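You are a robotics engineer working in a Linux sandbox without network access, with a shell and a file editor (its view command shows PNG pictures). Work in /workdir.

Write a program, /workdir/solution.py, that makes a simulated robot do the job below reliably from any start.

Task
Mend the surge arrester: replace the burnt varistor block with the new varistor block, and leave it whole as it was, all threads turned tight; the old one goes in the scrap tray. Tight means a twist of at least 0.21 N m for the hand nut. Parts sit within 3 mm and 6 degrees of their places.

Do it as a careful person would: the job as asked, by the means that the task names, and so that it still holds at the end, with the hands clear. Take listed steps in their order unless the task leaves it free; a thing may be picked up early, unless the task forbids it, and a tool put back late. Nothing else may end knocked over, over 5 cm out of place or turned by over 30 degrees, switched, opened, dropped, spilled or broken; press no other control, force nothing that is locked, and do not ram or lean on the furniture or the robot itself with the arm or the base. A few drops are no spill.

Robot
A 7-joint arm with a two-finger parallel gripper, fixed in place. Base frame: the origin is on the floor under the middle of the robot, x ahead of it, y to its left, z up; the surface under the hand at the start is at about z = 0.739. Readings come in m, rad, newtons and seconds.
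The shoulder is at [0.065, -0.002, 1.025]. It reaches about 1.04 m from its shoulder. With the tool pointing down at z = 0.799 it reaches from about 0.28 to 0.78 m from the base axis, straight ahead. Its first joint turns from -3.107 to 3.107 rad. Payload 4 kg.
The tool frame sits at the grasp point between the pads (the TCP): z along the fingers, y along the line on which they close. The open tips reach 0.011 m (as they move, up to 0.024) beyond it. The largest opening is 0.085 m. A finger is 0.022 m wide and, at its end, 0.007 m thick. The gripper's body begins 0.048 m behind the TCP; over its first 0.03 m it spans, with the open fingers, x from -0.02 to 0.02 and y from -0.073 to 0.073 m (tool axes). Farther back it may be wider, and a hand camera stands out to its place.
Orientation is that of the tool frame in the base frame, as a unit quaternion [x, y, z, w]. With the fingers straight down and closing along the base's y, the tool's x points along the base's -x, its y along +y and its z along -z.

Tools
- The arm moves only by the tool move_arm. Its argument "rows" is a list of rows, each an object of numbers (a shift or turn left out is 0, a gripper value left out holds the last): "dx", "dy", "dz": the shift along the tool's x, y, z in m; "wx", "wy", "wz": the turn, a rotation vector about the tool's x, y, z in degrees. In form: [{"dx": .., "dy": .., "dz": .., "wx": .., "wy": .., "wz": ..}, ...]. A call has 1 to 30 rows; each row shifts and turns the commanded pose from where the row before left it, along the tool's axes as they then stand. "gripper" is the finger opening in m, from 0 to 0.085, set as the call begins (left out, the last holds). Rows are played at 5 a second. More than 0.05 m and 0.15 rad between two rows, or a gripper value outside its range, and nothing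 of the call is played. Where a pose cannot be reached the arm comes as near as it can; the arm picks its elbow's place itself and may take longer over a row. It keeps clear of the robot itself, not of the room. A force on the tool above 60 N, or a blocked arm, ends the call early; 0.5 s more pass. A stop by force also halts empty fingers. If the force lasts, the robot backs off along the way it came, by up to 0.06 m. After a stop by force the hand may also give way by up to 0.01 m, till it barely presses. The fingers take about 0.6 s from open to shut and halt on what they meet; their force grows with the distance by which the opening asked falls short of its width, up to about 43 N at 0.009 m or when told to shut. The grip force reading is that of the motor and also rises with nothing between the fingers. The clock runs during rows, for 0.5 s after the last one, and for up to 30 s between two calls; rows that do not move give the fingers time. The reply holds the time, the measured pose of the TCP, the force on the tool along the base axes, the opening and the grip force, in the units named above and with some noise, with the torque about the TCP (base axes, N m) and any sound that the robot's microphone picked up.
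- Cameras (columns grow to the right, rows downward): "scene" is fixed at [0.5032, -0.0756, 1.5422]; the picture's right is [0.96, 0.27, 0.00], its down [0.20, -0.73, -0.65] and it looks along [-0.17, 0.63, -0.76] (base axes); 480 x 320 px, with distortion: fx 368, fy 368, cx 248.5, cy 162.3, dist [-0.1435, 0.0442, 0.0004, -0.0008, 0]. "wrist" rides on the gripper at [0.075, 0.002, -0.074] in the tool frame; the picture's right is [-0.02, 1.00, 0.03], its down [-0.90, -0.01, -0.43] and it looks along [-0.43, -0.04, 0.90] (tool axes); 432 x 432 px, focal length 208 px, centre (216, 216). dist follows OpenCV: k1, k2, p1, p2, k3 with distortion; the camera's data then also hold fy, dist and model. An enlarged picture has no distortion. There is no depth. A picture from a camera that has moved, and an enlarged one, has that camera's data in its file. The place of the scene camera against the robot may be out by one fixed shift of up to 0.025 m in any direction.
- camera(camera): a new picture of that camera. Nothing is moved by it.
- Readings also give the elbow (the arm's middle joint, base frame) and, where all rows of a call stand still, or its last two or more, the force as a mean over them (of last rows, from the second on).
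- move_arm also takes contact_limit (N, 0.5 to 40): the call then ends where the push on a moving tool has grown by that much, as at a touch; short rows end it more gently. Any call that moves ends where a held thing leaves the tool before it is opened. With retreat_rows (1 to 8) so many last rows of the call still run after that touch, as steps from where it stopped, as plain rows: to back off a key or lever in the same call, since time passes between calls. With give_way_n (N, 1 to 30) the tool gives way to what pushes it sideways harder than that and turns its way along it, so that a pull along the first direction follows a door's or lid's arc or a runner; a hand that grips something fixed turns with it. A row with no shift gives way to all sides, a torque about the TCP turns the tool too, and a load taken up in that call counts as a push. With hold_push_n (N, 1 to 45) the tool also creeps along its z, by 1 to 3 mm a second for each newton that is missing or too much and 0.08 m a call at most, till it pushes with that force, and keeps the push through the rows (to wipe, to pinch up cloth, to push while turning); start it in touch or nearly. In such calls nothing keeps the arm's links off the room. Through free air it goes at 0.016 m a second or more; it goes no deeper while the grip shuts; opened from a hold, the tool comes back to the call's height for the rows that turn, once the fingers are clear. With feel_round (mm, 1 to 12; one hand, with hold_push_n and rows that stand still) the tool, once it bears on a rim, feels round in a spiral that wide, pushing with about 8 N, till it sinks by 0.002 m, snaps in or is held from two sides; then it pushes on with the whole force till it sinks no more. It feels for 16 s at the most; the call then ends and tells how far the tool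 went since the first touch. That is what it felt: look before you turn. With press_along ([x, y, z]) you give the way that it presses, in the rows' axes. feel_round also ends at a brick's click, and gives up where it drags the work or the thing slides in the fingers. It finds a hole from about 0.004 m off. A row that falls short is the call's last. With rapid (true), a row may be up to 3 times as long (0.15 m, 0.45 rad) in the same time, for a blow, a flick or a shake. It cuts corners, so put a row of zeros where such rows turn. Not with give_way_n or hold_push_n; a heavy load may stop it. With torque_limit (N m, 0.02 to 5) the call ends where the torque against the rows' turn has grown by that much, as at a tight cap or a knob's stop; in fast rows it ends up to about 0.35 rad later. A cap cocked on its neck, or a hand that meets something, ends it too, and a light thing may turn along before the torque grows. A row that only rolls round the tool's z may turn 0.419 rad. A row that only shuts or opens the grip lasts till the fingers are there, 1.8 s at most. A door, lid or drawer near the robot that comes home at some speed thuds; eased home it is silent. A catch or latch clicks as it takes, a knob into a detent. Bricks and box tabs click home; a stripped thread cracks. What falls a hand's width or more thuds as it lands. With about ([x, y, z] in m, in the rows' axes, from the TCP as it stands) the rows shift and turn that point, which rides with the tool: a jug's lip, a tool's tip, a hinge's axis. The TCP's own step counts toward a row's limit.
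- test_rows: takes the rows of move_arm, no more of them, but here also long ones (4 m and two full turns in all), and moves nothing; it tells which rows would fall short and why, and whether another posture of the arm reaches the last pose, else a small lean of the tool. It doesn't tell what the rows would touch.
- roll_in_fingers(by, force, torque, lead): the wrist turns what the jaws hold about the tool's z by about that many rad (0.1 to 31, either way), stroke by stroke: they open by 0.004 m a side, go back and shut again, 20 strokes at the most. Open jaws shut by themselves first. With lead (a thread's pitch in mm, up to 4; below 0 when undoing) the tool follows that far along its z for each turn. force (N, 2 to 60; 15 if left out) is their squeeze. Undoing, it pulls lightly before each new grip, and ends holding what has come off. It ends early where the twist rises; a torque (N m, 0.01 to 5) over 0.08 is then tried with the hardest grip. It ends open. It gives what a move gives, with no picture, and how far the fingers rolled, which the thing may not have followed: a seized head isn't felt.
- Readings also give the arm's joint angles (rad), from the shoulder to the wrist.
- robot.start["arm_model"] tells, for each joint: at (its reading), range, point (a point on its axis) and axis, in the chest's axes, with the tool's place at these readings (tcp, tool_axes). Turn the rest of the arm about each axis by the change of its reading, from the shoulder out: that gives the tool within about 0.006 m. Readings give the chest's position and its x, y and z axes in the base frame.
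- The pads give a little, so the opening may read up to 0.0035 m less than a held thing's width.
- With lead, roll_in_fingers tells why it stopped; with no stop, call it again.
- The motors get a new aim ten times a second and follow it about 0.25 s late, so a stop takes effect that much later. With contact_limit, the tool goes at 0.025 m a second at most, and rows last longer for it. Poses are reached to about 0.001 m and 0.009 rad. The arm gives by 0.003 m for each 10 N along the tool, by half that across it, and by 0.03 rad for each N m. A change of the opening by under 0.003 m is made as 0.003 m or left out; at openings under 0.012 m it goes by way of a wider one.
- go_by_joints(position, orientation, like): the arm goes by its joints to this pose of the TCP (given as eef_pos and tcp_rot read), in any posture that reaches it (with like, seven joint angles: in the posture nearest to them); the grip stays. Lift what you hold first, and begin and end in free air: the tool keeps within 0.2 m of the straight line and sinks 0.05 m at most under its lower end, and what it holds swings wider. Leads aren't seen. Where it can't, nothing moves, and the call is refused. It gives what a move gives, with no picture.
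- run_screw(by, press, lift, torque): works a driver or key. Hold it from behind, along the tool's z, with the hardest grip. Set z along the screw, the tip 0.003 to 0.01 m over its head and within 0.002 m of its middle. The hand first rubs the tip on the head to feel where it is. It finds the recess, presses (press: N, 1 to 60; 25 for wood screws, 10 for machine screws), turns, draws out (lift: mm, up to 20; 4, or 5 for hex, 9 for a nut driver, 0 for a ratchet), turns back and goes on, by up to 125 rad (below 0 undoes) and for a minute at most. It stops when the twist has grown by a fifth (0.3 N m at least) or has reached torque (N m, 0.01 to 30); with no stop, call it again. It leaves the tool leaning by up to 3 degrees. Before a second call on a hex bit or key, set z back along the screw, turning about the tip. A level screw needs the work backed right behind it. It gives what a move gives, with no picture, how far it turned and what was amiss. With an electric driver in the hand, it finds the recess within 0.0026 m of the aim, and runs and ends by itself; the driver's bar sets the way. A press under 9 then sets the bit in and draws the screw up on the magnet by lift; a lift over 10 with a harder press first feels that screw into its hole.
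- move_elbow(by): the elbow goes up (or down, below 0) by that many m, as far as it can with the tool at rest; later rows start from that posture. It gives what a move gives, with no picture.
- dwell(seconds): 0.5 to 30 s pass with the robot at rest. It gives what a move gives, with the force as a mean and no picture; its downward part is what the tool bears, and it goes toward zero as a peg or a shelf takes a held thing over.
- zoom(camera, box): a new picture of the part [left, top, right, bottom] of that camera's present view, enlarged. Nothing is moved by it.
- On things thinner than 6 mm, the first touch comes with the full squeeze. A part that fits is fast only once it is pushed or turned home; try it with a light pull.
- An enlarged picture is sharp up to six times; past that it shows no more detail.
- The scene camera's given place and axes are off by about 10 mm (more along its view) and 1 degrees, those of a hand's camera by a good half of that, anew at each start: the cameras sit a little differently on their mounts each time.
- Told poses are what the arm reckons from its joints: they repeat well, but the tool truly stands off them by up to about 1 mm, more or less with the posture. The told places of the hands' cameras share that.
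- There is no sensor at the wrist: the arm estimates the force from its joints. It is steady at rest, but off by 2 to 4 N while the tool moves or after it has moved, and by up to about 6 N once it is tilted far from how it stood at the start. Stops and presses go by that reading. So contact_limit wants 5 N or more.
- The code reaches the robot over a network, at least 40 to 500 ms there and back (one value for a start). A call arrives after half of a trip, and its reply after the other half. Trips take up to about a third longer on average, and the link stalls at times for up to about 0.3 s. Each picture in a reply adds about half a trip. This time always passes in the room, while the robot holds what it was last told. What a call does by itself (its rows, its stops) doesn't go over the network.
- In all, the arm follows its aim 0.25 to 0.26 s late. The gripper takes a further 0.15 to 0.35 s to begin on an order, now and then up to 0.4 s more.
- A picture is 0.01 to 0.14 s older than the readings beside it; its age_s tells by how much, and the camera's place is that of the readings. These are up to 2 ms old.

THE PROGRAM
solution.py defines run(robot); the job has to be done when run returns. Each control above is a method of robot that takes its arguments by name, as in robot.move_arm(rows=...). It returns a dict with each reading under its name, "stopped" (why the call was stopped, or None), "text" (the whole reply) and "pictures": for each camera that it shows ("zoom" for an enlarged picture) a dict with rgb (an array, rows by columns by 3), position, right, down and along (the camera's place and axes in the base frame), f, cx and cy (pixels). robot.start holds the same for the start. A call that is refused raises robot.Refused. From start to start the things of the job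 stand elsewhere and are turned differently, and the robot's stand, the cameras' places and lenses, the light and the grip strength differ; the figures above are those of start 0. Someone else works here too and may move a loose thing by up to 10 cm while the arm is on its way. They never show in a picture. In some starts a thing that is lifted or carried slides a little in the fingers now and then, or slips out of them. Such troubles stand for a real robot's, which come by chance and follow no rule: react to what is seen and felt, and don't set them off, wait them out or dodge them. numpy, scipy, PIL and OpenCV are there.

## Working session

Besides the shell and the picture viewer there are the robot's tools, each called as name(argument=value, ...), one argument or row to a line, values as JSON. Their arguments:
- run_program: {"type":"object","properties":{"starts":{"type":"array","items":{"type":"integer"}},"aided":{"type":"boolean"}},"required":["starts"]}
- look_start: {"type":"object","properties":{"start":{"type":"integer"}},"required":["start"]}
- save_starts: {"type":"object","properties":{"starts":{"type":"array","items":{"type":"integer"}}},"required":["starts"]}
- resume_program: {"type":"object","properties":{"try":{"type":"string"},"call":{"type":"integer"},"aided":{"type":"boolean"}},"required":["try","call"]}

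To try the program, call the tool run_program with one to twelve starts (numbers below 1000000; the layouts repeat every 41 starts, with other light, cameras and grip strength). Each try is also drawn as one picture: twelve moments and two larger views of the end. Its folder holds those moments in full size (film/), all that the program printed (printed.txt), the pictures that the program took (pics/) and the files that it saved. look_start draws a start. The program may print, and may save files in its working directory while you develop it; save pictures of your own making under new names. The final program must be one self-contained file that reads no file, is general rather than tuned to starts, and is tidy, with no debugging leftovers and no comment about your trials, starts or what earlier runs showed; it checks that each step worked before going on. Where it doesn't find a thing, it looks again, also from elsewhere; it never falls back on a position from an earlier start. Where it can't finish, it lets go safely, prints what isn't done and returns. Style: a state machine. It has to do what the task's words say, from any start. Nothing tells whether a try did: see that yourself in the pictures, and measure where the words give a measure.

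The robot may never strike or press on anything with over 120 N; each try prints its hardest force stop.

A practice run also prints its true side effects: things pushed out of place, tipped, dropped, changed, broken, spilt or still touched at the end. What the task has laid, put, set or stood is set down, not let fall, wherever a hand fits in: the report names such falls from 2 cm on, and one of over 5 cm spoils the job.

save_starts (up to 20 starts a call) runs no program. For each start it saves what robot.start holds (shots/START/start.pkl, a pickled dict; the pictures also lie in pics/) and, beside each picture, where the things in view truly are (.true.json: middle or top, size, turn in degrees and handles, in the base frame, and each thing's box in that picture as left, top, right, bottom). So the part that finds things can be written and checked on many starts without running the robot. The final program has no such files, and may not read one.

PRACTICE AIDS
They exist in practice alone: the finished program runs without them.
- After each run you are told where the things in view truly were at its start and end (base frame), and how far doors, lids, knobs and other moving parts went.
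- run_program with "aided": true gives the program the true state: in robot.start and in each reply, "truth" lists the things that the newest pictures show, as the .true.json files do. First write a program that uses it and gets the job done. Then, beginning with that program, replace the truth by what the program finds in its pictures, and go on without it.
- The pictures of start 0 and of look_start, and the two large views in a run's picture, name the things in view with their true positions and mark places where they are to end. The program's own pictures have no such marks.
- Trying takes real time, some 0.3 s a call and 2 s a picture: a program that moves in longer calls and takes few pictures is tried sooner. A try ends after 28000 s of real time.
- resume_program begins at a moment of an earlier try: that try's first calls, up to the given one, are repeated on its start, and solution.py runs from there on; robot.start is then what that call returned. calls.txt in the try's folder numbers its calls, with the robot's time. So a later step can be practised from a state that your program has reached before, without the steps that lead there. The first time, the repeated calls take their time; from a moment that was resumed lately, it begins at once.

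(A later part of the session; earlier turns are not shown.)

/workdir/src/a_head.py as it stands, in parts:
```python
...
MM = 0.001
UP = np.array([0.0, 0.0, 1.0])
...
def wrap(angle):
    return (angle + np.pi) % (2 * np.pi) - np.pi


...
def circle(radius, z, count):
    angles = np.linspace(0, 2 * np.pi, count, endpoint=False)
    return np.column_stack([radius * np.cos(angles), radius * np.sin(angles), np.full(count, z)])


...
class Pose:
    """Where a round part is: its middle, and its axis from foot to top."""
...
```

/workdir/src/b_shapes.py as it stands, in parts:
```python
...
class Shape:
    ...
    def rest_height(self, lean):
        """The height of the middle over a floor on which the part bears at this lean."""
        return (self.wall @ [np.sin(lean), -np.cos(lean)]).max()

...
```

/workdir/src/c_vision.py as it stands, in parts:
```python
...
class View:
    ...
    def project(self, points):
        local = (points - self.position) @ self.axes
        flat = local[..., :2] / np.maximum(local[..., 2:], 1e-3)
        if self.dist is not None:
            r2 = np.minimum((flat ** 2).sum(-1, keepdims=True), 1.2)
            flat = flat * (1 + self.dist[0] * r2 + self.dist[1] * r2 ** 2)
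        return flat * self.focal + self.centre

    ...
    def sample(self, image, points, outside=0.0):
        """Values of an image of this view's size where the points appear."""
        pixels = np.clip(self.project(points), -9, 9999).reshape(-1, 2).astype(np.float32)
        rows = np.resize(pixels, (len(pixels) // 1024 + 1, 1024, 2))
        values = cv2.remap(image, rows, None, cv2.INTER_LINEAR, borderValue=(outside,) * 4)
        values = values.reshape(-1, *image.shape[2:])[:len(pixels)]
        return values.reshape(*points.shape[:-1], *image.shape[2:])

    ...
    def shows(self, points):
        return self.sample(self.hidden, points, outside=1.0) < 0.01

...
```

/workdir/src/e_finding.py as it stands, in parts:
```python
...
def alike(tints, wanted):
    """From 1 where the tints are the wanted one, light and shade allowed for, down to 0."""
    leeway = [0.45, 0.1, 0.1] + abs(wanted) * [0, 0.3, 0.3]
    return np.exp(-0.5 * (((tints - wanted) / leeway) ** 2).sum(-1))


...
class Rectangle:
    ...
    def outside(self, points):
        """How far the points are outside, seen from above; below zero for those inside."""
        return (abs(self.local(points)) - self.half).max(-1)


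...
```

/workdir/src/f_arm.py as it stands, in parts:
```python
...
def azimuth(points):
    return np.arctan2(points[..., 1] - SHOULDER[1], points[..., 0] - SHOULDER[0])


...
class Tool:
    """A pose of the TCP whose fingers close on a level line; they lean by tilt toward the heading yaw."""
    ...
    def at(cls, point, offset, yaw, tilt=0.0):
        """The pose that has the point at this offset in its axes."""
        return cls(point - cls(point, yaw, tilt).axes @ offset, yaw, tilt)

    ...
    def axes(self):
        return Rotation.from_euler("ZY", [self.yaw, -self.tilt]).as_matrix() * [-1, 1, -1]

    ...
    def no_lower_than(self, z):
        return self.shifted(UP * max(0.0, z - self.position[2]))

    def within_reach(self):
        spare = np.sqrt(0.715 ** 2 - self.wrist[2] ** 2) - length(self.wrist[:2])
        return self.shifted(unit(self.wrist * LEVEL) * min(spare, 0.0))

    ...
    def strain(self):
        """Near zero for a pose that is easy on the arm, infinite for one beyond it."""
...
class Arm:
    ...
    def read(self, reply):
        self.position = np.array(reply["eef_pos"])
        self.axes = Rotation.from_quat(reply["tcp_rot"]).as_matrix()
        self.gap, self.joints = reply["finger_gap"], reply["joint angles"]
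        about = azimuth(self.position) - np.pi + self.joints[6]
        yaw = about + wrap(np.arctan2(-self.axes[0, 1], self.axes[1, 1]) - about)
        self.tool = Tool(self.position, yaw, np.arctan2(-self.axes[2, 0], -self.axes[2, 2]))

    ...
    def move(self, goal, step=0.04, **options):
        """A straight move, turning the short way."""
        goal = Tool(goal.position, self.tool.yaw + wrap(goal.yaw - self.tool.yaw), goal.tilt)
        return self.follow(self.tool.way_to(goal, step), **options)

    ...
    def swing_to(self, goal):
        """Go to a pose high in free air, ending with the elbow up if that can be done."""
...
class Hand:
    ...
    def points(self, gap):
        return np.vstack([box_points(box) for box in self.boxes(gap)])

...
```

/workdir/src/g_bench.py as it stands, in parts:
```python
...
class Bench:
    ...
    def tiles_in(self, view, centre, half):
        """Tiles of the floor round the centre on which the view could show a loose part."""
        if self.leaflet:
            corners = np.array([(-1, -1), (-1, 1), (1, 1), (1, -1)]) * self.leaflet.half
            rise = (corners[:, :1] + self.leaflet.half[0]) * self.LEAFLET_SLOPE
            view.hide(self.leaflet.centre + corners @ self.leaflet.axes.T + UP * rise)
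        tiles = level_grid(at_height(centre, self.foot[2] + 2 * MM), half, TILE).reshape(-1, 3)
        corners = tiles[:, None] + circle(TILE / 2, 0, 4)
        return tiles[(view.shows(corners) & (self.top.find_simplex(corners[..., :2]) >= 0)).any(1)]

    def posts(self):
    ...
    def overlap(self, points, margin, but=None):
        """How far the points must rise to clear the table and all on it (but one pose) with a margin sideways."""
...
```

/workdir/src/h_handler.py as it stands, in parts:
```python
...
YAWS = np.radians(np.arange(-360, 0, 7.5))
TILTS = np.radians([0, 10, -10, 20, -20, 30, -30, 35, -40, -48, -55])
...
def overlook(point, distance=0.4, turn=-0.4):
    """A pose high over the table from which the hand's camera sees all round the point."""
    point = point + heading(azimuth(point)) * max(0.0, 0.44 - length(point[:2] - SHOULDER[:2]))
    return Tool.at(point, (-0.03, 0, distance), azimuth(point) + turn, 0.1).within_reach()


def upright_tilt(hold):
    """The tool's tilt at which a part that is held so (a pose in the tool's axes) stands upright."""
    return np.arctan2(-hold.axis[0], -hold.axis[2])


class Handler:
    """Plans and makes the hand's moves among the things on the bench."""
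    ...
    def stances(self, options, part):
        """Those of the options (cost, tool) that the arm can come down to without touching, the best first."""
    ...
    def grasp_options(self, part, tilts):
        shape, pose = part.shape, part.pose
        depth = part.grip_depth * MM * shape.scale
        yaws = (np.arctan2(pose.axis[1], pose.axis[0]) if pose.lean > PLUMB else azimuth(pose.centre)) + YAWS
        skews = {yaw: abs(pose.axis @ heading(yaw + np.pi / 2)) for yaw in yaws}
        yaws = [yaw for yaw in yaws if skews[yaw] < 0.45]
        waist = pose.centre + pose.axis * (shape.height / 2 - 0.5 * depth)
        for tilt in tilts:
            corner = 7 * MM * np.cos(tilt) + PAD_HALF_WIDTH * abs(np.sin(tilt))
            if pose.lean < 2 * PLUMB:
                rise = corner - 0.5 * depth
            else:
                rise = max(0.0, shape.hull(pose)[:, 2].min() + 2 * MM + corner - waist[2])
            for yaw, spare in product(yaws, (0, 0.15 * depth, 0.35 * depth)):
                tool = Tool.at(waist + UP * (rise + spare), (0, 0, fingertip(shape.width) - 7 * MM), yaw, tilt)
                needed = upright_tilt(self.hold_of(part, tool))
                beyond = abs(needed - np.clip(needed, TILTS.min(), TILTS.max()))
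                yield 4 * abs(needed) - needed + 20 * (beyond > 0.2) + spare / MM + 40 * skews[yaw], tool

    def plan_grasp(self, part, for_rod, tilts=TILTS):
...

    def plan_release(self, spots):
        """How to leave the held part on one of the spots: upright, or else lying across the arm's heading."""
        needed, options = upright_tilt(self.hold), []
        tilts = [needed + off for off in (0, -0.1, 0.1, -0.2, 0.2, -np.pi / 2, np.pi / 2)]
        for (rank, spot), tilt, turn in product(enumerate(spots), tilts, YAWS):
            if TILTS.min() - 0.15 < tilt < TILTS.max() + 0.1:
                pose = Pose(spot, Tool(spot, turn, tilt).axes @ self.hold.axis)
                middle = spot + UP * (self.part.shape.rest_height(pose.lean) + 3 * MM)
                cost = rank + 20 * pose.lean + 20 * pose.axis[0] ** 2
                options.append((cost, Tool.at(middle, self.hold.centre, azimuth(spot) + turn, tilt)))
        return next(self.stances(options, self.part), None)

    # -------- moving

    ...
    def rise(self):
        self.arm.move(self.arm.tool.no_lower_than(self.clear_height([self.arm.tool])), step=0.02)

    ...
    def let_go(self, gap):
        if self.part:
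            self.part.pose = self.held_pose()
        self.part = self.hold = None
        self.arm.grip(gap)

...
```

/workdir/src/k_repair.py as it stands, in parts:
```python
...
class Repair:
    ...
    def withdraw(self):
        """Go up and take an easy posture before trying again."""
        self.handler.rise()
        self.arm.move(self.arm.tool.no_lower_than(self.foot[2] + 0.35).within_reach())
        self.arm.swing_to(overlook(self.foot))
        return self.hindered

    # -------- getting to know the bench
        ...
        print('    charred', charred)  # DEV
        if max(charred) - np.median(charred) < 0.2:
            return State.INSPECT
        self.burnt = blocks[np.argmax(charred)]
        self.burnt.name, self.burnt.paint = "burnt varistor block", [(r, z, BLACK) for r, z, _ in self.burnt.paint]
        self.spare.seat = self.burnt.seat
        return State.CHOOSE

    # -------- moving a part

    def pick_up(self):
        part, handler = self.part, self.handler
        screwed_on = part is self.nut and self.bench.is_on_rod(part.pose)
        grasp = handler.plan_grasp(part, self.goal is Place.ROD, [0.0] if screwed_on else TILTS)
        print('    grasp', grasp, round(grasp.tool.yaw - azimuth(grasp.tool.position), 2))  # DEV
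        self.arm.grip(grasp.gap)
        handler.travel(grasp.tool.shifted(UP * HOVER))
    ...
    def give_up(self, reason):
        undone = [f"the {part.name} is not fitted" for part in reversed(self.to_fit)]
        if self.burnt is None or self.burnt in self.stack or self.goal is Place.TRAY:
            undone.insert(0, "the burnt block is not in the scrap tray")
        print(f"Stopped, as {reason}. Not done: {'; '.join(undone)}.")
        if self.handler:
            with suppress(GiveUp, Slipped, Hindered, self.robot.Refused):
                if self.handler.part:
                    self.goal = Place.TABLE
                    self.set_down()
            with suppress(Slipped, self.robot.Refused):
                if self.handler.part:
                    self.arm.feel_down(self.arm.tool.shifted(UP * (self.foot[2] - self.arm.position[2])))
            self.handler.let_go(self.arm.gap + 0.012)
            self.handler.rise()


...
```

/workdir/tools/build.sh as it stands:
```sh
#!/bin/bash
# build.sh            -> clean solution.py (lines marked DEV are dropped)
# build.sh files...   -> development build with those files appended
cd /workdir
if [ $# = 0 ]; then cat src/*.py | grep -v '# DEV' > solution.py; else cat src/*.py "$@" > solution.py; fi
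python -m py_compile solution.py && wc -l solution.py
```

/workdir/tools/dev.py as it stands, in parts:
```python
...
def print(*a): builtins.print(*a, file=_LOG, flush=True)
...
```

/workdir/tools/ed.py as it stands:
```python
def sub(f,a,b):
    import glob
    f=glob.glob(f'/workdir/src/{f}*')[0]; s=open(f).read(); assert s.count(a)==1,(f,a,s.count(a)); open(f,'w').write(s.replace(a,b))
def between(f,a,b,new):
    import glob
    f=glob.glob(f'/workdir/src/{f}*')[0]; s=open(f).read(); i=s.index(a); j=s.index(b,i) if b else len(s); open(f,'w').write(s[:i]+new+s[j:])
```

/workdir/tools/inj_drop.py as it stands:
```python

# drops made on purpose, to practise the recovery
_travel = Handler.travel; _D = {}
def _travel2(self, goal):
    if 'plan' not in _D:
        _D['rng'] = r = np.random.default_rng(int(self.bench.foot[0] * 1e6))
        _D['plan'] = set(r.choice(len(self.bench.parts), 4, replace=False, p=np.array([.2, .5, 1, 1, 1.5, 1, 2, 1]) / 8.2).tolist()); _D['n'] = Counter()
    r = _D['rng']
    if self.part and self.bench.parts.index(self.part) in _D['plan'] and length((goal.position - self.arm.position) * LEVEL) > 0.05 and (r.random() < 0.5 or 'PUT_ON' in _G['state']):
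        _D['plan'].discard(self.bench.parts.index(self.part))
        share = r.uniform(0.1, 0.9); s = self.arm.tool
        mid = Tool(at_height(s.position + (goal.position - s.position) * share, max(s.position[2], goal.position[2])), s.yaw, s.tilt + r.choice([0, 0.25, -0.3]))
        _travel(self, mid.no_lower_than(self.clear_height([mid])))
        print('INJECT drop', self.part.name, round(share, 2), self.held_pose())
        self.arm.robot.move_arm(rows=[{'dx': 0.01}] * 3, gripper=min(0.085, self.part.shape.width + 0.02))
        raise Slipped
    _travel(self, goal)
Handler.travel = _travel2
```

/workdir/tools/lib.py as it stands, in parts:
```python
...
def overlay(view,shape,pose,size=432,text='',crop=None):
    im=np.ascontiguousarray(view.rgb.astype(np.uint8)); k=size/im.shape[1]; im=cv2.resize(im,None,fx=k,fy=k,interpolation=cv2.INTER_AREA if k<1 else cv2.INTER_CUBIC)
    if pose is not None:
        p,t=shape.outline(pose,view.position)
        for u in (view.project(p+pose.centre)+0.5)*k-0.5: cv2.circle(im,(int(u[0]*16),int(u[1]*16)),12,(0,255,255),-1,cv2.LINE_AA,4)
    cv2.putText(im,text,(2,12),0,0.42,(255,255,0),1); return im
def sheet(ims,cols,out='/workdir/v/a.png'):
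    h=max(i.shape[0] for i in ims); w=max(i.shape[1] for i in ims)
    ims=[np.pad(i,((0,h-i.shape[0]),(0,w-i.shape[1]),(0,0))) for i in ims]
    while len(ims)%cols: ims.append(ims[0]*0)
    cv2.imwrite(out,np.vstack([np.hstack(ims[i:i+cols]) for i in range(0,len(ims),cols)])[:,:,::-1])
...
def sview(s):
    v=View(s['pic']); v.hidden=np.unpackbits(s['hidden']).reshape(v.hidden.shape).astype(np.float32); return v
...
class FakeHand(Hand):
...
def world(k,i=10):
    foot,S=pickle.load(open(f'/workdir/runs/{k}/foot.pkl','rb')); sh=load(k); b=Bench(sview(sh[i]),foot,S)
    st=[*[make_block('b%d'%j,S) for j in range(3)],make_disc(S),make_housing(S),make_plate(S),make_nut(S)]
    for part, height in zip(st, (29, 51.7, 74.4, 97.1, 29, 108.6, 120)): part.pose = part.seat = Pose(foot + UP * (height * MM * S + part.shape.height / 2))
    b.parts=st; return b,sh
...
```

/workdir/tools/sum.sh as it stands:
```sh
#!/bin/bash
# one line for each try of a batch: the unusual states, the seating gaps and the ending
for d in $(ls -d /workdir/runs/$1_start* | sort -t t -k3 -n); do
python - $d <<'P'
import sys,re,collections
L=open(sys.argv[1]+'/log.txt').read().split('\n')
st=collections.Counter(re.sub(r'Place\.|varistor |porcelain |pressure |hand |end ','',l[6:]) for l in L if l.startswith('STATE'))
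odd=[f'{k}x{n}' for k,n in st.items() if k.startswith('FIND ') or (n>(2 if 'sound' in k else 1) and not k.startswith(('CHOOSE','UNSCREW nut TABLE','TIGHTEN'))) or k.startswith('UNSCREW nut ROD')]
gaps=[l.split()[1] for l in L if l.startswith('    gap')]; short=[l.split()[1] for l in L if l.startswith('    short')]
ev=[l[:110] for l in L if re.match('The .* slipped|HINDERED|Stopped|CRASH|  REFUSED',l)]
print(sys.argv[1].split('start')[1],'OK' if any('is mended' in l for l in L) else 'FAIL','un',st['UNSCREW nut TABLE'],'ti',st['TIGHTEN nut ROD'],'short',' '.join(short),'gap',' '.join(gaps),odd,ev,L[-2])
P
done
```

```bash
cd /workdir && grep -A42 INJECT runs/022_start176/log.txt | sed 's/ q \[[^]]*\]//' | cut -c1-200; grep -h -B2 "slipped out" runs/01[0-36]*/log.txt runs/021*/log.txt | grep "left the tool" | sed 's/ q \[[^]]*\]//' | cut -c1-220
```

```text
INJECT drop hand nut 0.75 Pose(centre=array([0.5567, 0.0242, 0.8915]), axis=array([-0.0021,  0.006 ,  1.    ]))
  48 move_arm 3 {'gripper': np.float64(0.047)} t 292.1 p [0.5268, 0.0244, 0.9119] F [0.4, -2.8, 0.7] g 0.0473  ['heard: thud']
The hand nut slipped out of the fingers.
  49 move_arm 1 {'gripper': 0.041} t 293.2 p [0.5269, 0.0245, 0.9115] F [0.7, -2.6, 0.6] g 0.0413  
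STATE FIND hand nut Place.TABLE
  50 move_arm 2  t 294.5 p [0.5268, 0.0243, 0.9116] F [-0.9, -1.6, 1.5] g 0.0413  
  51 move_arm 1 {'gripper': 0.085} t 296.1 p [0.5268, 0.0244, 0.9116] F [-1.0, -1.6, 1.3] g 0.0852  
  52 move_arm 16  t 300.1 p [0.508, 0.054, 0.999] F [0.7, 0.0, 0.2] g 0.0852  
  53 pic 18 0.15
    rough 0.5 Pose(centre=array([0.5227, 0.0802, 0.7439]), axis=array([-0., -0., -1.]))
  54 pic 19 0.03549799999999996
    examine [0.55 0.55 0.36 0.   0.  ] [0.63 0.63 0.38 0.25 0.25] Pose(centre=array([0.5239, 0.0798, 0.7421]), axis=array([ 0.0213,  0.0293, -0.9993]))
  55 move_arm 12  t 313.4 p [0.5121, 0.128, 0.9384] F [0.5, -1.3, -0.1] g 0.0852  
  56 pic 20 0.03549799999999996
    confirm hand nut [ 0.5677  0.8904 -0.0018] 0.55 0.41
STATE PICK_UP hand nut Place.TABLE
    grasp Stance(tool=Tool(position=array([0.5212, 0.0727, 0.762 ]), yaw=np.float64(-1.9382261472556765), tilt=np.float64(-0.5235987755982988)), gap=np.float64(0.04699599999999991), cost=np.float64(28
  57 move_arm 1 {'gripper': 0.047} t 316.1 p [0.5121, 0.128, 0.9385] F [0.6, -1.3, -0.1] g 0.0473  
  58 move_arm 13  t 319.6 p [0.5209, 0.0727, 0.8022] F [0.4, -2.1, -0.2] g 0.0473  
  59 pic 21 0.03549799999999996
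    confirm hand nut [ 0.1783 -0.7953 -0.0018] 0.55 0.55
  60 move_arm 3  t 321.6 p [0.5215, 0.0719, 0.7866] F [-0.2, -2.0, 0.5] g 0.0473  
  61 move_arm 8 {'contact_limit': 7} t 324.0 p [0.5215, 0.0716, 0.7623] F [-0.2, -1.3, 1.1] g 0.0473  
  62 move_arm 1 {'gripper': 0.015} t 325.6 p [0.5216, 0.0716, 0.7625] F [-0.1, -1.3, 1.5] g 0.0264  
STATE LIFT hand nut Place.TABLE
  63 move_arm 3 {'contact_limit': 25} t 327.2 p [0.5211, 0.072, 0.7775] F [-0.8, -2.0, -1.9] g 0.0264  
  64 pic 22 0.03549799999999996
    hold [-1.3266  0.2286  2.0105] 0.42 [-2.585  -0.0047  3.0755] 0.083 0.53
STATE SET_DOWN hand nut Place.TABLE
    release None
STATE SET_DOWN hand nut Place.TABLE
    release None
STATE SET_DOWN hand nut Place.TABLE
    release None
STATE SET_DOWN hand nut Place.TABLE
    release None
STATE SET_DOWN hand nut Place.TABLE
    release None
STATE SET_DOWN hand nut Place.TABLE
    release None
STATE SET_DOWN hand nut Place.TABLE
    release None
STATE SET_DOWN hand nut Place.TABLE
  137 move_arm 15  t 399.2 p [0.5485, 0.117, 0.8685] F [-1.0, -0.6, -1.0] g 0.0175 stopped in row 5: the held thing left the tool; the commanded pose is now the measured one 
  152 move_arm 14  t 420.8 p [0.5586, 0.1219, 0.8779] F [0.4, -1.5, -0.2] g 0.0181 stopped in row 5: the held thing left the tool; the commanded pose is now the measured one 
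  201 move_arm 14  t 615.2 p [0.5883, 0.2767, 0.9378] F [-0.8, 2.8, -1.4] g 0.0403 stopped in row 8: the held thing left the tool; the commanded pose is now the measured one ['heard: thud']
  73 move_arm 14 {'contact_limit': 25} t 285.2 p [0.1673, 0.5844, 0.8881] F [-0.3, -0.4, -1.7] g 0.0308 stopped in row 5: the held thing left the tool; the commanded pose is now the measured one 
  53 move_arm 10 {'contact_limit': 7} t 331.4 p [0.1898, 0.5841, 0.7785] F [0.4, 1.5, 1.1] g 0.0 stopped in row 6: the held thing left the tool; the commanded pose is now the measured one 
  97 move_arm 9  t 379.4 p [0.4206, 0.5422, 0.9124] F [-0.4, -1.9, -0.2] g 0.0184 stopped in row 6: the held thing left the tool; the commanded pose is now the measured one ['heard: thud']
  60 move_arm 6 {'contact_limit': 25} t 279.2 p [0.2721, 0.5232, 0.9125] F [1.6, 1.5, 1.3] g 0.0355 stopped in row 4: the held thing left the tool; the commanded pose is now the measured one 
```

```bash
cd /workdir && cat > tools/t25.py <<'P'
exec(open('/workdir/tools/lib.py').read())
for k,c in (('022_start176',[0.5239, 0.0798]),('022_start178',[0.402,0.28])):
    b,sh=world(k); nut=b.parts[-1]; nut.pose=Pose(np.r_[c,b.foot[2]+nut.shape.height/2],-UP); H=Handler(FakeHand(),b)
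    for t in TILTS:
        o=list(H.grasp_options(nut,[t])); s=next(H.stances(o,nut),None)
        print(round(np.degrees(t)),s and round(s.cost,1),sum(x.strain()<np.inf for _,x in o),round(min(b.overlap(x.position+H.hand.points(.04)@x.axes.T,0.004,nut.pose) for _,x in o)*1000,1),end=' | ')
    print()
b,sh=world('022_start175'); p=np.array([0.119,0.711,0.764]); print(b.top.find_simplex(p[:2]),b.leaflet.outside(p))
ims=[]
for i,s in enumerate(sh):
    if s['tag'].startswith('FIND'):
        v=sview(s)
        if v.shows(p[None])[0]: print(i,s['half'],v.project(p),s['point']); ims.append(overlay(v,None,None,350,str(i)))
sheet(ims[:8],4)
P
rm -f v/a.png; python tools/t25.py; grep -E "rough|examine|pic" runs/022_start175/log.txt | tail -62 | grep -B1 -A1 -E "rough" | cut -c1-150 | head -30
```

```text
0 35.7 132 -8.4 | 10 34.9 138 -8.4 | -10 28.9 126 -8.4 | 20 34.0 129 -8.3 | -20 28.4 108 -8.3 | 30 33.1 114 -8.2 | -30 28.0 90 -8.2 | 35 32.7 111 -8.2 | -40 27.8 81 -8.1 | -48 27.6 72 -8.0 | -55 27.5 54 -7.8 | 
0 35.7 132 -8.4 | 10 34.9 138 -8.4 | -10 28.9 126 -8.4 | 20 34.0 127 -8.3 | -20 28.5 106 -8.3 | 30 33.1 111 -8.2 | -30 28.1 87 -8.2 | 35 32.7 110 -8.2 | -40 28.0 75 -8.1 | -48 28.0 67 -8.0 | -55 28.6 57 -7.8 | 
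-1 0.22019103762799794
34 0.15 [148.39 329.66] [0.04 0.67 0.74]
46 0.15 [343.38 275.83] [0.04 0.67 0.74]
  29 pic 11 0.15
    rough 0.71 Pose(centre=array([0.3534, 0.2481, 0.75  ]), axis=array([0., 0., 1.]))
  30 pic 12 0.03712399999999995
```

View /workdir/v/a.png

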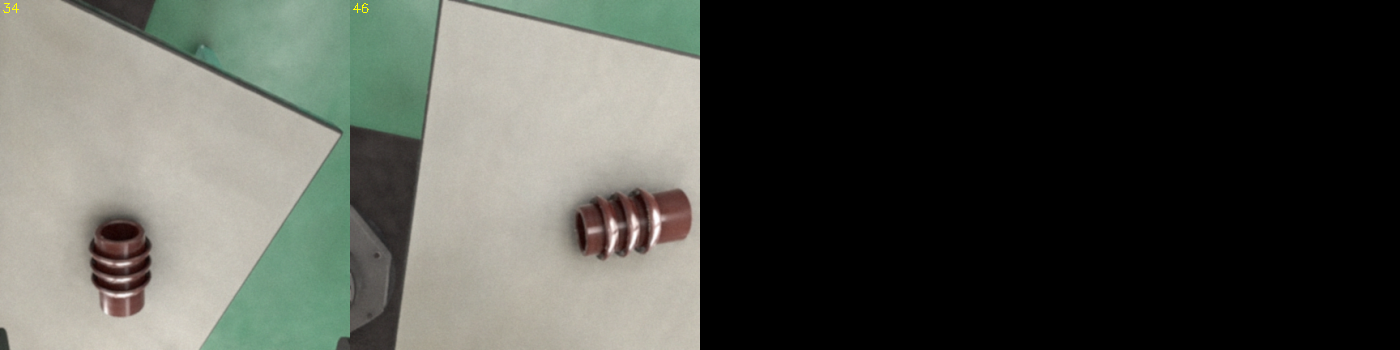

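```bash
cd /workdir && python - <<'P'
import sys; sys.path.insert(0,'tools')
from ed import *
sub('g',"""        return tiles[(view.shows(corners) & (self.top.find_simplex(corners[..., :2]) >= 0)).any(1)]
""","""        charted = (self.top.find_simplex(corners[..., :2]) >= 0).any(1)
        table_round = alike(view.sample(view.tints, tiles[:, None] + circle(0.05, 0, 12)), self.tint).mean(1) > 0.5
        return tiles[view.shows(corners).any(1) & (charted | table_round)]
""")
sub('h',"""                yield 4 * abs(needed) - needed + 20 * (beyond > 0.2) + spare / MM + 40 * skews[yaw], tool
""","""                regrips = 20 * (beyond > 0.2) + 40 * max(0.0, beyond - np.pi / 2)
                yield 4 * abs(needed) - needed + regrips + spare / MM + 40 * skews[yaw], tool
""")
between('h',"    def plan_release(self, spots):","    # -------- moving",'''    def plan_release(self, spots):
        """How to leave the held part on one of the spots: upright, else lying across the arm's heading, else as is."""
        options = []
        for (rank, spot), quarters, off in product(enumerate(spots), (0, -1, 1, 2), (0, -0.1, 0.1, -0.2, 0.2)):
            tilt = wrap(upright_tilt(self.hold) + quarters * np.pi / 2 + off)
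            for turn in YAWS if TILTS.min() - 0.15 < tilt < TILTS.max() + 0.1 else ():
                pose = Pose(spot, Tool(spot, turn, tilt).axes @ self.hold.axis)
                middle = spot + UP * (self.part.shape.rest_height(pose.lean) + 3 * MM)
                cost = rank + 30 * abs(quarters) + 20 * abs(off) + 20 * pose.axis[0] ** 2
                options.append((cost, Tool.at(middle, self.hold.centre, azimuth(spot) + turn, tilt)))
        return next(self.stances(options, self.part), None)

''')
sub('k',"""            self.handler.let_go(self.arm.gap + 0.012)
            self.handler.rise()
""","""            self.handler.let_go(self.arm.gap + 0.012)
            self.back_off()
""")
sub('k',"""        self.handler.rise()
        self.arm.move(self.arm.tool.no_lower_than(self.foot[2] + 0.35).within_reach())
        self.arm.swing_to(overlook(self.foot))
        return self.hindered
""","""        self.back_off()
        self.arm.swing_to(overlook(self.foot))
        return self.hindered

    def back_off(self):
        self.handler.rise()
        self.arm.move(self.arm.tool.no_lower_than(self.foot[2] + 0.35).within_reach())
""")
P
tools/build.sh tools/dev.py tools/inj_drop.py
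```

```text
1551 solution.py
```

run_program(
  starts=[175,176,178,205,206,208,209,210],
  aided=true,
)

```text
start 175: the program ran to its end; ended at 1137 s after 427 calls; force stops 0; side effects: sa block2 was dropped, not set down; sa block1 was dropped, not set down; sa housing was dropped, not set down; picture: runs/023_start175/film.png
truly, at the start (base frame, m): varistor block middle [0.352, 0.248, 0.748], turned 34.0 degrees; porcelain housing middle [0.441, 0.354, 0.805], turned -55.0 degrees; end plate middle [0.441, 0.354, 0.85], turned -55.0 degrees; hand nut middle [0.441, 0.354, 0.865], turned 133.0 degrees; scrap tray top [0.572, 0.238, 0.741], turned -103.0 degrees; scrap tray middle [0.572, 0.238, 0.752], turned -103.0 degrees
truly, at the end (base frame, m): porcelain housing middle [0.44, 0.354, 0.805], turned 153.0 degrees; end plate middle [0.442, 0.354, 0.85], turned -60.0 degrees; hand nut middle [0.441, 0.354, 0.864], turned 23.0 degrees; burnt varistor block middle [0.576, 0.238, 0.752], turned -134.0 degrees; scrap tray top [0.572, 0.238, 0.741], turned -103.0 degrees; scrap tray middle [0.572, 0.238, 0.752], turned -103.0 degrees
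truly, parts that move: proving unit power switch turns from -18 (shut) to 18 (open) degrees: -18 at the start, -18 to -18 on the way, -18 at the end

start 176: the program ran to its end; ended at 655 s after 202 calls; force stops 0; side effects: sa block2 on the floor; picture: runs/023_start176/film.png
truly, at the start (base frame, m): varistor block middle [0.607, -0.074, 0.744], turned -168.0 degrees; porcelain housing middle [0.664, 0.002, 0.8], turned -90.0 degrees; end plate middle [0.664, 0.002, 0.846], turned -90.0 degrees; hand nut middle [0.664, 0.002, 0.86], turned 42.0 degrees; scrap tray top [0.698, -0.261, 0.737], turned -87.0 degrees; scrap tray middle [0.698, -0.261, 0.748], turned -87.0 degrees
truly, at the end (base frame, m): varistor block middle [0.664, 0.003, 0.772], turned -90.0 degrees; varistor block middle [0.664, 0.003, 0.795], turned -90.0 degrees; pressure disc middle [0.508, -0.139, 0.739], turned -85.0 degrees; porcelain housing middle [0.527, 0.161, 0.772], turned -72.0 degrees; end plate middle [0.638, 0.157, 0.739], turned -75.0 degrees; hand nut middle [0.521, 0.039, 0.741], turned -133.0 degrees; burnt varistor block middle [0.679, -0.253, 0.748], turned 151.0 degrees; scrap tray top [0.698, -0.261, 0.737], turned -87.0 degrees; scrap tray middle [0.698, -0.261, 0.748], turned -87.0 degrees

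start 178: the program ran to its end; ended at 1106 s after 338 calls; force stops 0; side effects: none; picture: runs/023_start178/film.png
truly, at the start (base frame, m): varistor block middle [0.639, 0.457, 0.747], turned 115.0 degrees; porcelain housing middle [0.571, 0.399, 0.803], turned -58.0 degrees; end plate middle [0.571, 0.399, 0.849], turned -58.0 degrees; hand nut middle [0.571, 0.399, 0.863], turned -58.0 degrees; scrap tray top [0.559, 0.203, 0.739], turned 101.0 degrees; scrap tray middle [0.559, 0.203, 0.75], turned 101.0 degrees
truly, at the end (base frame, m): porcelain housing middle [0.571, 0.4, 0.803], turned -63.0 degrees; end plate middle [0.571, 0.4, 0.849], turned -57.0 degrees; hand nut middle [0.571, 0.399, 0.863], turned -33.0 degrees; burnt varistor block middle [0.561, 0.203, 0.751], turned -173.0 degrees; scrap tray top [0.561, 0.169, 0.739], turned 89.0 degrees; scrap tray middle [0.561, 0.169, 0.75], turned 89.0 degrees

start 205: the program ran to its end; ended at 880 s after 311 calls; force stops 0; side effects: none; picture: runs/023_start205/film.png
truly, at the start (base frame, m): varistor block middle [0.408, 0.442, 0.751], turned -158.0 degrees; porcelain housing middle [0.331, 0.532, 0.807], turned -41.0 degrees; end plate middle [0.331, 0.532, 0.853], turned -41.0 degrees; hand nut middle [0.331, 0.532, 0.869], turned -28.0 degrees; scrap tray top [0.584, 0.378, 0.743], turned -34.0 degrees; scrap tray middle [0.584, 0.378, 0.754], turned -34.0 degrees
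truly, at the end (base frame, m): porcelain housing middle [0.331, 0.532, 0.807], turned -37.0 degrees; end plate middle [0.33, 0.532, 0.853], turned -41.0 degrees; hand nut middle [0.331, 0.532, 0.867], turned 16.0 degrees; burnt varistor block middle [0.586, 0.38, 0.755], turned -127.0 degrees; scrap tray top [0.584, 0.378, 0.743], turned -34.0 degrees; scrap tray middle [0.584, 0.378, 0.754], turned -34.0 degrees

start 206: the program ran to its end; ended at 787 s after 272 calls; force stops 0; side effects: sa block2 on the floor; picture: runs/023_start206/film.png
truly, at the start (base frame, m): varistor block middle [0.349, 0.461, 0.75], turned -31.0 degrees; porcelain housing middle [0.286, 0.566, 0.809], turned -39.0 degrees; end plate middle [0.286, 0.566, 0.856], turned -39.0 degrees; hand nut middle [0.286, 0.566, 0.873], turned 115.0 degrees; scrap tray top [0.468, 0.342, 0.742], turned 170.0 degrees; scrap tray middle [0.468, 0.342, 0.753], turned 170.0 degrees
truly, at the end (base frame, m): varistor block middle [0.286, 0.566, 0.78], turned -41.0 degrees; varistor block middle [0.154, 0.645, 0.75], turned -25.0 degrees; pressure disc middle [0.27, 0.388, 0.744], turned -46.0 degrees; porcelain housing middle [0.073, 0.577, 0.779], turned -19.0 degrees; end plate middle [0.152, 0.495, 0.744], turned -53.0 degrees; hand nut middle [0.212, 0.439, 0.747], turned 117.0 degrees; burnt varistor block middle [0.468, 0.343, 0.754], turned -69.0 degrees; scrap tray top [0.468, 0.342, 0.742], turned 170.0 degrees; scrap tray middle [0.468, 0.342, 0.754], turned 170.0 degrees

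start 208: the program ran to its end; ended at 654 s after 198 calls; force stops 0; side effects: sa disc on the floor; picture: runs/023_start208/film.png
truly, at the start (base frame, m): varistor block middle [0.415, 0.647, 0.741], turned -39.0 degrees; porcelain housing middle [0.347, 0.6, 0.796], turned -41.0 degrees; end plate middle [0.347, 0.6, 0.841], turned -41.0 degrees; hand nut middle [0.347, 0.6, 0.855], turned -41.0 degrees; scrap tray top [0.513, 0.398, 0.734], turned -54.0 degrees; scrap tray middle [0.513, 0.398, 0.745], turned -54.0 degrees
truly, at the end (base frame, m): varistor block middle [0.347, 0.6, 0.769], turned -41.0 degrees; varistor block middle [0.415, 0.647, 0.741], turned -39.0 degrees; varistor block middle [0.347, 0.6, 0.813], turned -41.0 degrees; porcelain housing middle [0.14, 0.575, 0.769], turned 11.0 degrees; end plate middle [0.293, 0.46, 0.736], turned -42.0 degrees; hand nut middle [0.23, 0.51, 0.738], turned -46.0 degrees; burnt varistor block middle [0.347, 0.6, 0.791], turned -41.0 degrees; scrap tray top [0.513, 0.398, 0.734], turned -54.0 degrees; scrap tray middle [0.513, 0.398, 0.745], turned -54.0 degrees

start 209: the program ran to its end; ended at 664 s after 158 calls; force stops 0; side effects: sa housing on the floor; picture: runs/023_start209/film.png
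truly, at the start (base frame, m): varistor block middle [0.481, -0.376, 0.758], turned -19.0 degrees; porcelain housing middle [0.642, -0.081, 0.817], turned -102.0 degrees; end plate middle [0.642, -0.081, 0.864], turned -102.0 degrees; hand nut middle [0.642, -0.081, 0.881], turned 77.0 degrees; scrap tray top [0.52, -0.208, 0.75], turned -130.0 degrees; scrap tray middle [0.52, -0.208, 0.762], turned -130.0 degrees
truly, at the end (base frame, m): varistor block middle [0.642, -0.081, 0.787], turned -102.0 degrees; varistor block middle [0.642, -0.081, 0.811], turned -102.0 degrees; varistor block middle [0.481, -0.376, 0.758], turned -19.0 degrees; pressure disc middle [0.642, -0.081, 0.852], turned -102.0 degrees; porcelain housing middle [0.143, 0.165, 0.074], turned -144.0 degrees; end plate middle [0.521, 0.008, 0.752], turned 131.0 degrees; hand nut middle [0.652, 0.07, 0.755], turned 93.0 degrees; burnt varistor block middle [0.642, -0.081, 0.835], turned -102.0 degrees; scrap tray top [0.52, -0.208, 0.75], turned -130.0 degrees; scrap tray middle [0.52, -0.208, 0.762], turned -130.0 degrees; leaflet middle [0.839, -0.285, 0.869], turned -111.0 degrees

start 210: the program ran to its end; ended at 1042 s after 357 calls; force stops 0; side effects: sa cap was dropped, not set down; sa block1 was dropped, not set down; sa disc was dropped, not set down; sa housing was dropped, not set down; picture: runs/023_start210/film.png
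truly, at the start (base frame, m): varistor block middle [0.632, -0.043, 0.762], turned -121.0 degrees; porcelain housing middle [0.63, 0.142, 0.825], turned -85.0 degrees; end plate middle [0.63, 0.142, 0.876], turned -85.0 degrees; hand nut middle [0.63, 0.142, 0.892], turned -85.0 degrees; scrap tray top [0.636, -0.187, 0.753], turned 11.0 degrees
truly, at the end (base frame, m): porcelain housing middle [0.631, 0.143, 0.825], turned -96.0 degrees; end plate middle [0.631, 0.142, 0.876], turned -87.0 degrees; hand nut middle [0.63, 0.142, 0.892], turned -127.0 degrees; burnt varistor block middle [0.639, -0.188, 0.766], turned -120.0 degrees; scrap tray top [0.636, -0.187, 0.753], turned 11.0 degrees; scrap tray middle [0.636, -0.187, 0.764], turned 11.0 degrees
```

```bash
cd /workdir && cat > tools/dsum.sh <<'P'
N=$(ls /workdir/runs | tail -1 | cut -c1-3); /workdir/tools/sum.sh $N | sed -E "s/short.*gap/gap/; s/The ([a-z ]*) slipped out of the fingers./\1/g; s/'(PICK_UP|LIFT|SET_DOWN|PUT_ON) [a-z ]* [A-Z]*x[23]', //g"
P
bash tools/dsum.sh
```

```text
175 OK un 3 ti 3 gap -0.0 -0.6 -0.2 -0.8 0.3 -0.7 ['FIND housing TABLEx1', 'FIND new block RODx2', 'FIND sound block RODx1', 'PICK_UP plate RODx4', 'FIND plate RODx2', 'PICK_UP nut RODx4', 'LIFT nut RODx4', 'PUT_ON nut RODx4', 'FIND nut RODx1', 'SET_DOWN nut RODx2'] ['porcelain housing', 'new varistor block', 'sound varistor block', 'end plate', 'end plate', 'hand nut'] CPU 144
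176 FAIL un 3 ti 0 gap  ['FIND new block RODx1'] ['new varistor block', 'Stopped, as the new varistor block was not found. Not done: the new varistor block is not fitted; the pressure'] CPU 126
178 OK un 4 ti 4 gap -0.4 -0.2 0.3 -0.7 0.4 -0.5 ['PICK_UP nut TABLEx4', 'FIND nut TABLEx1', 'FIND housing TABLEx1', 'FIND burnt block TRAYx1', 'FIND disc RODx1', 'PICK_UP housing RODx2'] ['hand nut', 'porcelain housing', 'burnt varistor block', 'pressure disc'] CPU 110
205 OK un 3 ti 3 gap -0.6 0.1 -0.5 0.3 -0.3 ['FIND burnt block TRAYx1', 'FIND new block RODx2', 'FIND disc RODx2', 'FIND nut RODx1'] ['burnt varistor block', 'new varistor block', 'pressure disc', 'hand nut'] CPU 92
206 FAIL un 3 ti 0 gap  ['FIND plate TABLEx1', 'FIND new block RODx2'] ['end plate', 'new varistor block', 'Stopped, as the new varistor block was not found. Not done: the new varistor block is not fitted; the sound va'] CPU 193
208 FAIL un 4 ti 0 gap  ['FIND housing TABLEx1', 'FIND disc TABLEx1'] ['porcelain housing', 'pressure disc', 'Stopped, as the pressure disc was not found. Not done: the burnt block is not in the scrap tray; the pressure '] CPU 139
209 FAIL un 3 ti 0 gap  ['FIND plate TABLEx1', 'FIND housing TABLEx1'] ['end plate', 'porcelain housing', 'Stopped, as the porcelain housing was not found. Not done: the burnt block is not in the scrap tray; the porce'] CPU 235
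210 OK un 4 ti 4 gap 0.2 -0.3 0.1 -0.2 0.6 -0.1 ['FIND plate TABLEx1', 'FIND housing TABLEx1', 'FIND disc TABLEx1', 'FIND sound block TABLEx2', 'FIND new block RODx1', 'FIND disc RODx1'] ['end plate', 'porcelain housing', 'pressure disc', 'sound varistor block', 'sound varistor block', 'new varistor block', 'pressure disc'] CPU 97
```

```bash
cd /workdir && cat runs/01[1-6]*/log.txt runs/02[1-3]*/log.txt | grep roll_in_fingers | sed -E "s/^ *[0-9]+ roll_in_fingers 0 //; s/ t [0-9.]+ p .* q \[[^]]*\]//; s/[0-9]+\.[0-9]+/#/g; s/ [0-9]+ strokes?/ N strokes/" | sort | uniq -c | sort -rn | cut -c1-330; cat runs/01[1-6]*/log.txt runs/02[1-3]*/log.txt | grep -o "heard: [a-z ,]*" | sort | uniq -c; grep -A28 "STATE PUT_ON hand nut" runs/023_start175/log.txt | grep -E "STATE|hold|INJECT|short|grasp" | cut -c1-170 | head -40
```

```text
    175 {'by': -31, 'force': 35, 'lead': -#}  ['fingers rolled: -#', 'strokes: 5']
     80 {'by': 31, 'force': 30, 'lead': #, 'torque': #}  ['fingers rolled: #', 'strokes: 5']
     58 {'by': 31, 'force': 30, 'lead': #, 'torque': #}  ['fingers rolled: #', 'strokes: 6']
     31 {'by': -31, 'force': 35, 'lead': -#} it has come off its thread and is still held ['fingers rolled: -#', 'strokes: 3']
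     24 {'by': 31, 'force': 30, 'lead': #, 'torque': #} the twist at the wrist rose to the torque asked for ['fingers rolled: #', 'strokes: 3']
     20 {'by': -31, 'force': 35, 'lead': -#} it has come off its thread and is still held ['fingers rolled: -#', 'strokes: 2']
     13 {'by': -31, 'force': 35, 'lead': -#} it has come off its thread and is still held ['fingers rolled: -#', 'strokes: 5']
     12 {'by': 31, 'force': 30, 'lead': #, 'torque': #} the twist at the wrist rose to the torque asked for ['fingers rolled: #', 'strokes: 6']
     10 {'by': -31, 'force': 35, 'lead': -#} it has come off its thread and is still held ['fingers rolled: -#', 'strokes: 4']
      9 {'by': 31, 'force': 30, 'lead': #, 'torque': #} the twist at the wrist rose to the torque asked for ['fingers rolled: #', 'strokes: 5']
      8 {'by': -31, 'force': 60, 'lead': -#}  ['fingers rolled: -#', 'strokes: 5']
      6 {'by': 31, 'force': 30, 'lead': #, 'torque': #} the twist at the wrist rose to the torque asked for ['fingers rolled: #', 'strokes: 4']
      5 {'by': 31, 'force': 30, 'lead': #, 'torque': #} the twist at the wrist rose to the torque asked for ['fingers rolled: #', 'strokes: 2']
      1 {'by': 31, 'force': 30, 'lead': #, 'torque': #} the twist at the wrist rose to the torque asked for ['fingers rolled: #', 'strokes: 8']
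      1 {'by': -31, 'force': 60, 'lead': -#} it has come off its thread and is still held ['fingers rolled: -#', 'strokes: 5']
      1 {'by': -31, 'force': 60, 'lead': -#} it has come off its thread and is still held ['fingers rolled: -#', 'strokes: 4']
     66 heard: thud
      4 heard: thud, thud
      1 heard: thud, thud, thud
      1 heard: thud, thud, thud, thud
STATE PUT_ON hand nut Place.ROD
INJECT drop hand nut 0.25 Pose(centre=array([0.3835, 0.4577, 0.8963]), axis=array([ 0.2906, -0.0115,  0.9568]))
STATE FIND hand nut Place.ROD
STATE PUT_ON hand nut Place.ROD
STATE SET_DOWN hand nut Place.ROD
STATE PICK_UP hand nut Place.ROD
    grasp Stance(tool=Tool(position=array([0.3835, 0.4832, 0.7636]), yaw=np.float64(-6.850474661416254), tilt=np.float64(-0.8377580409572782)), gap=np.float64(0.041063999
STATE LIFT hand nut Place.ROD
    hold [-2.3953  0.031   2.4499] 0.49 [-2.6429  0.0363  2.5342] 0.037 0.56
STATE PUT_ON hand nut Place.ROD
STATE SET_DOWN hand nut Place.ROD
STATE PICK_UP hand nut Place.ROD
    grasp Stance(tool=Tool(position=array([0.3685, 0.493 , 0.764 ]), yaw=np.float64(-0.0356034259373208), tilt=np.float64(0.0)), gap=np.float64(0.04706399999999991), cost
STATE LIFT hand nut Place.ROD
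    hold [-0.0803  0.1662 -0.1004] 0.45 [-2.3143  0.242   1.9777] 0.038 0.47
STATE PUT_ON hand nut Place.ROD
    hold [ 0.1028 -0.1936  0.1286] 0.41 [-2.25   -0.1203  2.1523] 0.048 0.42
    hold [-0.0342 -0.1372  0.1115] 0.43 [-2.5222 -0.0252  2.3037] 0.047 0.43
    short 6.0 of 12.4 Stance(tool=Tool(position=array([0.4414, 0.3539, 0.8829]), yaw=np.float64(-0.29891626481332434), tilt=np.float64(-0.00596205724815688)), gap=np.floa
STATE TIGHTEN hand nut Place.ROD
STATE TIGHTEN hand nut Place.ROD
STATE TIGHTEN hand nut Place.ROD
STATE CHOOSE hand nut Place.ROD
STATE FIND_TRAY hand nut Place.ROD
```

```bash
cd /workdir && grep -c "'force': 60" runs/0*/log.txt | grep -v ":0"; for f in runs/01[236]*/log.txt runs/021*/log.txt; do awk '/^STATE/{s=$3$4} /    hold/{print s, $0}' $f; done | python -c "
import sys,re,collections,numpy as np
D=collections.defaultdict(list)
for l in sys.stdin:
    v=[float(x) for x in re.findall(r'-?\d+\.\d*',l)]; D[l.split()[0]].append(v)
np.set_printoptions(precision=2,suppress=True)
for k,v in D.items():
    v=np.array(v); print(k,len(v),'support',np.percentile(v[:,3],[0,5,50]),'gain',np.percentile(v[:,8]-v[:,3],[50,95,100]),'free',np.median(v[:,4:7],0))
"; for f in runs/01[236]*/log.txt runs/021*/log.txt; do awk '/^STATE/{s=$2$3} /    confirm/{print s, $(NF-1), $NF}' $f; done | python -c "
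import sys,re,collections,numpy as np
D=collections.defaultdict(list)
for l in sys.stdin:
    a=l.split(); D[a[0]].append([float(a[1]),float(a[2])])
np.set_printoptions(precision=2,suppress=True)
for k,v in D.items():
    v=np.array(v); v=v[v[:,0]>0.25]; print(k,len(v),np.percentile(v[:,0],[0,5,50]),np.percentile(v[:,1],[0,5,50]))
"
```

```text
runs/011_start14/log.txt:4
runs/011_start9/log.txt:6
handnut 158 support [0.33 0.43 0.51] gain [0.01 0.05 0.22] free [-1.05 -0.04  0.55]
endplate 123 support [0.38 0.58 0.69] gain [0.   0.02 0.27] free [ 0.03  0.02 -0.  ]
porcelainhousing 118 support [0.45 0.52 0.59] gain [0.   0.03 0.08] free [-0.08  0.03  0.12]
pressuredisc 125 support [0.43 0.72 0.81] gain [0.01 0.03 0.27] free [-0.07 -0.    0.14]
soundvaristor 102 support [0.45 0.52 0.66] gain [0.01 0.06 0.16] free [-0.13 -0.03  0.01]
burntvaristor 43 support [0.44 0.47 0.52] gain [0.01 0.14 0.2 ] free [-0.33  0.01  0.05]
newvaristor 86 support [0.42 0.53 0.64] gain [0.02 0.06 0.3 ] free [-0.07 -0.02 -0.14]
PICK_UPhand 78 [0.39 0.4  0.48] [0.48 0.51 0.61]
UNSCREWhand 94 [0.39 0.42 0.5 ] [0.36 0.41 0.56]
SET_DOWNhand 39 [0.4  0.41 0.49] [0.39 0.47 0.61]
PICK_UPend 80 [0.43 0.63 0.71] [0.48 0.66 0.8 ]
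SET_DOWNend 40 [0.49 0.61 0.71] [0.65 0.71 0.83]
PICK_UPporcelain 78 [0.29 0.53 0.63] [0.25 0.33 0.49]
SET_DOWNporcelain 39 [0.37 0.59 0.66] [0.27 0.3  0.52]
PICK_UPpressure 84 [0.43 0.55 0.73] [0.07 0.17 0.58]
SET_DOWNpressure 39 [0.63 0.7  0.81] [0.07 0.13 0.62]
PICK_UPsound 65 [0.41 0.53 0.69] [0.41 0.6  0.76]
SET_DOWNsound 33 [0.52 0.6  0.72] [0.6  0.66 0.85]
PICK_UPburnt 58 [0.27 0.31 0.57] [0.31 0.32 0.54]
SET_DOWNburnt 42 [0.54 0.67 0.73] [0.19 0.24 0.44]
PICK_UPnew 41 [0.32 0.58 0.68] [0.14 0.69 0.83]
PUT_ONnew 38 [0.43 0.53 0.62] [0.47 0.59 0.67]
PUT_ONsound 32 [0.46 0.48 0.59] [0.45 0.52 0.66]
PUT_ONpressure 38 [0.53 0.58 0.68] [0.29 0.36 0.56]
PUT_ONporcelain 38 [0.49 0.52 0.58] [0.3  0.35 0.48]
PUT_ONend 38 [0.6  0.67 0.7 ] [0.64 0.66 0.78]
TIGHTENhand 129 [0.39 0.44 0.52] [0.21 0.29 0.57]
CHECKhand 27 [0.46 0.46 0.56] [0.17 0.33 0.42]
FINDporcelain 2 [0.56 0.56 0.56] [0.43 0.44 0.49]
MAPNone 23 [0.51 0.53 0.59] [0.53 0.61 0.68]
FINDsound 2 [0.55 0.55 0.58] [0.67 0.67 0.68]
FINDpressure 3 [0.73 0.73 0.77] [0.51 0.52 0.6 ]
FINDend 1 [0.71 0.71 0.71] [0.7 0.7 0.7]
FINDnew 1 [0.67 0.67 0.67] [0.71 0.71 0.71]
```

```bash
cd /workdir && cat tools/build.sh && tools/build.sh && wc -l solution.py && awk 'length>120' solution.py | head; grep -n -i -E 'DEV|_G\b|pickle|truth|open\(|trial|debug' solution.py | head -20
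```

```text
#!/bin/bash
# build.sh            -> clean solution.py (lines marked DEV are dropped)
# build.sh files...   -> development build with those files appended
cd /workdir
if [ $# = 0 ]; then cat src/*.py | grep -v '# DEV' > solution.py; else cat src/*.py "$@" > solution.py; fi
python -m py_compile solution.py && wc -l solution.py
1481 solution.py
1481 solution.py
322:            trials = random.multivariate_normal(best, spread, count * len(freedoms))
323:            trials[0] = best
324:            steps = trials @ freedoms
327:            order = np.argsort(0.004 * (trials ** 2).sum(1) - scores)
328:            best, score = trials[order[0]], scores[order[0]]
329:            elite = trials[order[:20]] - best
```

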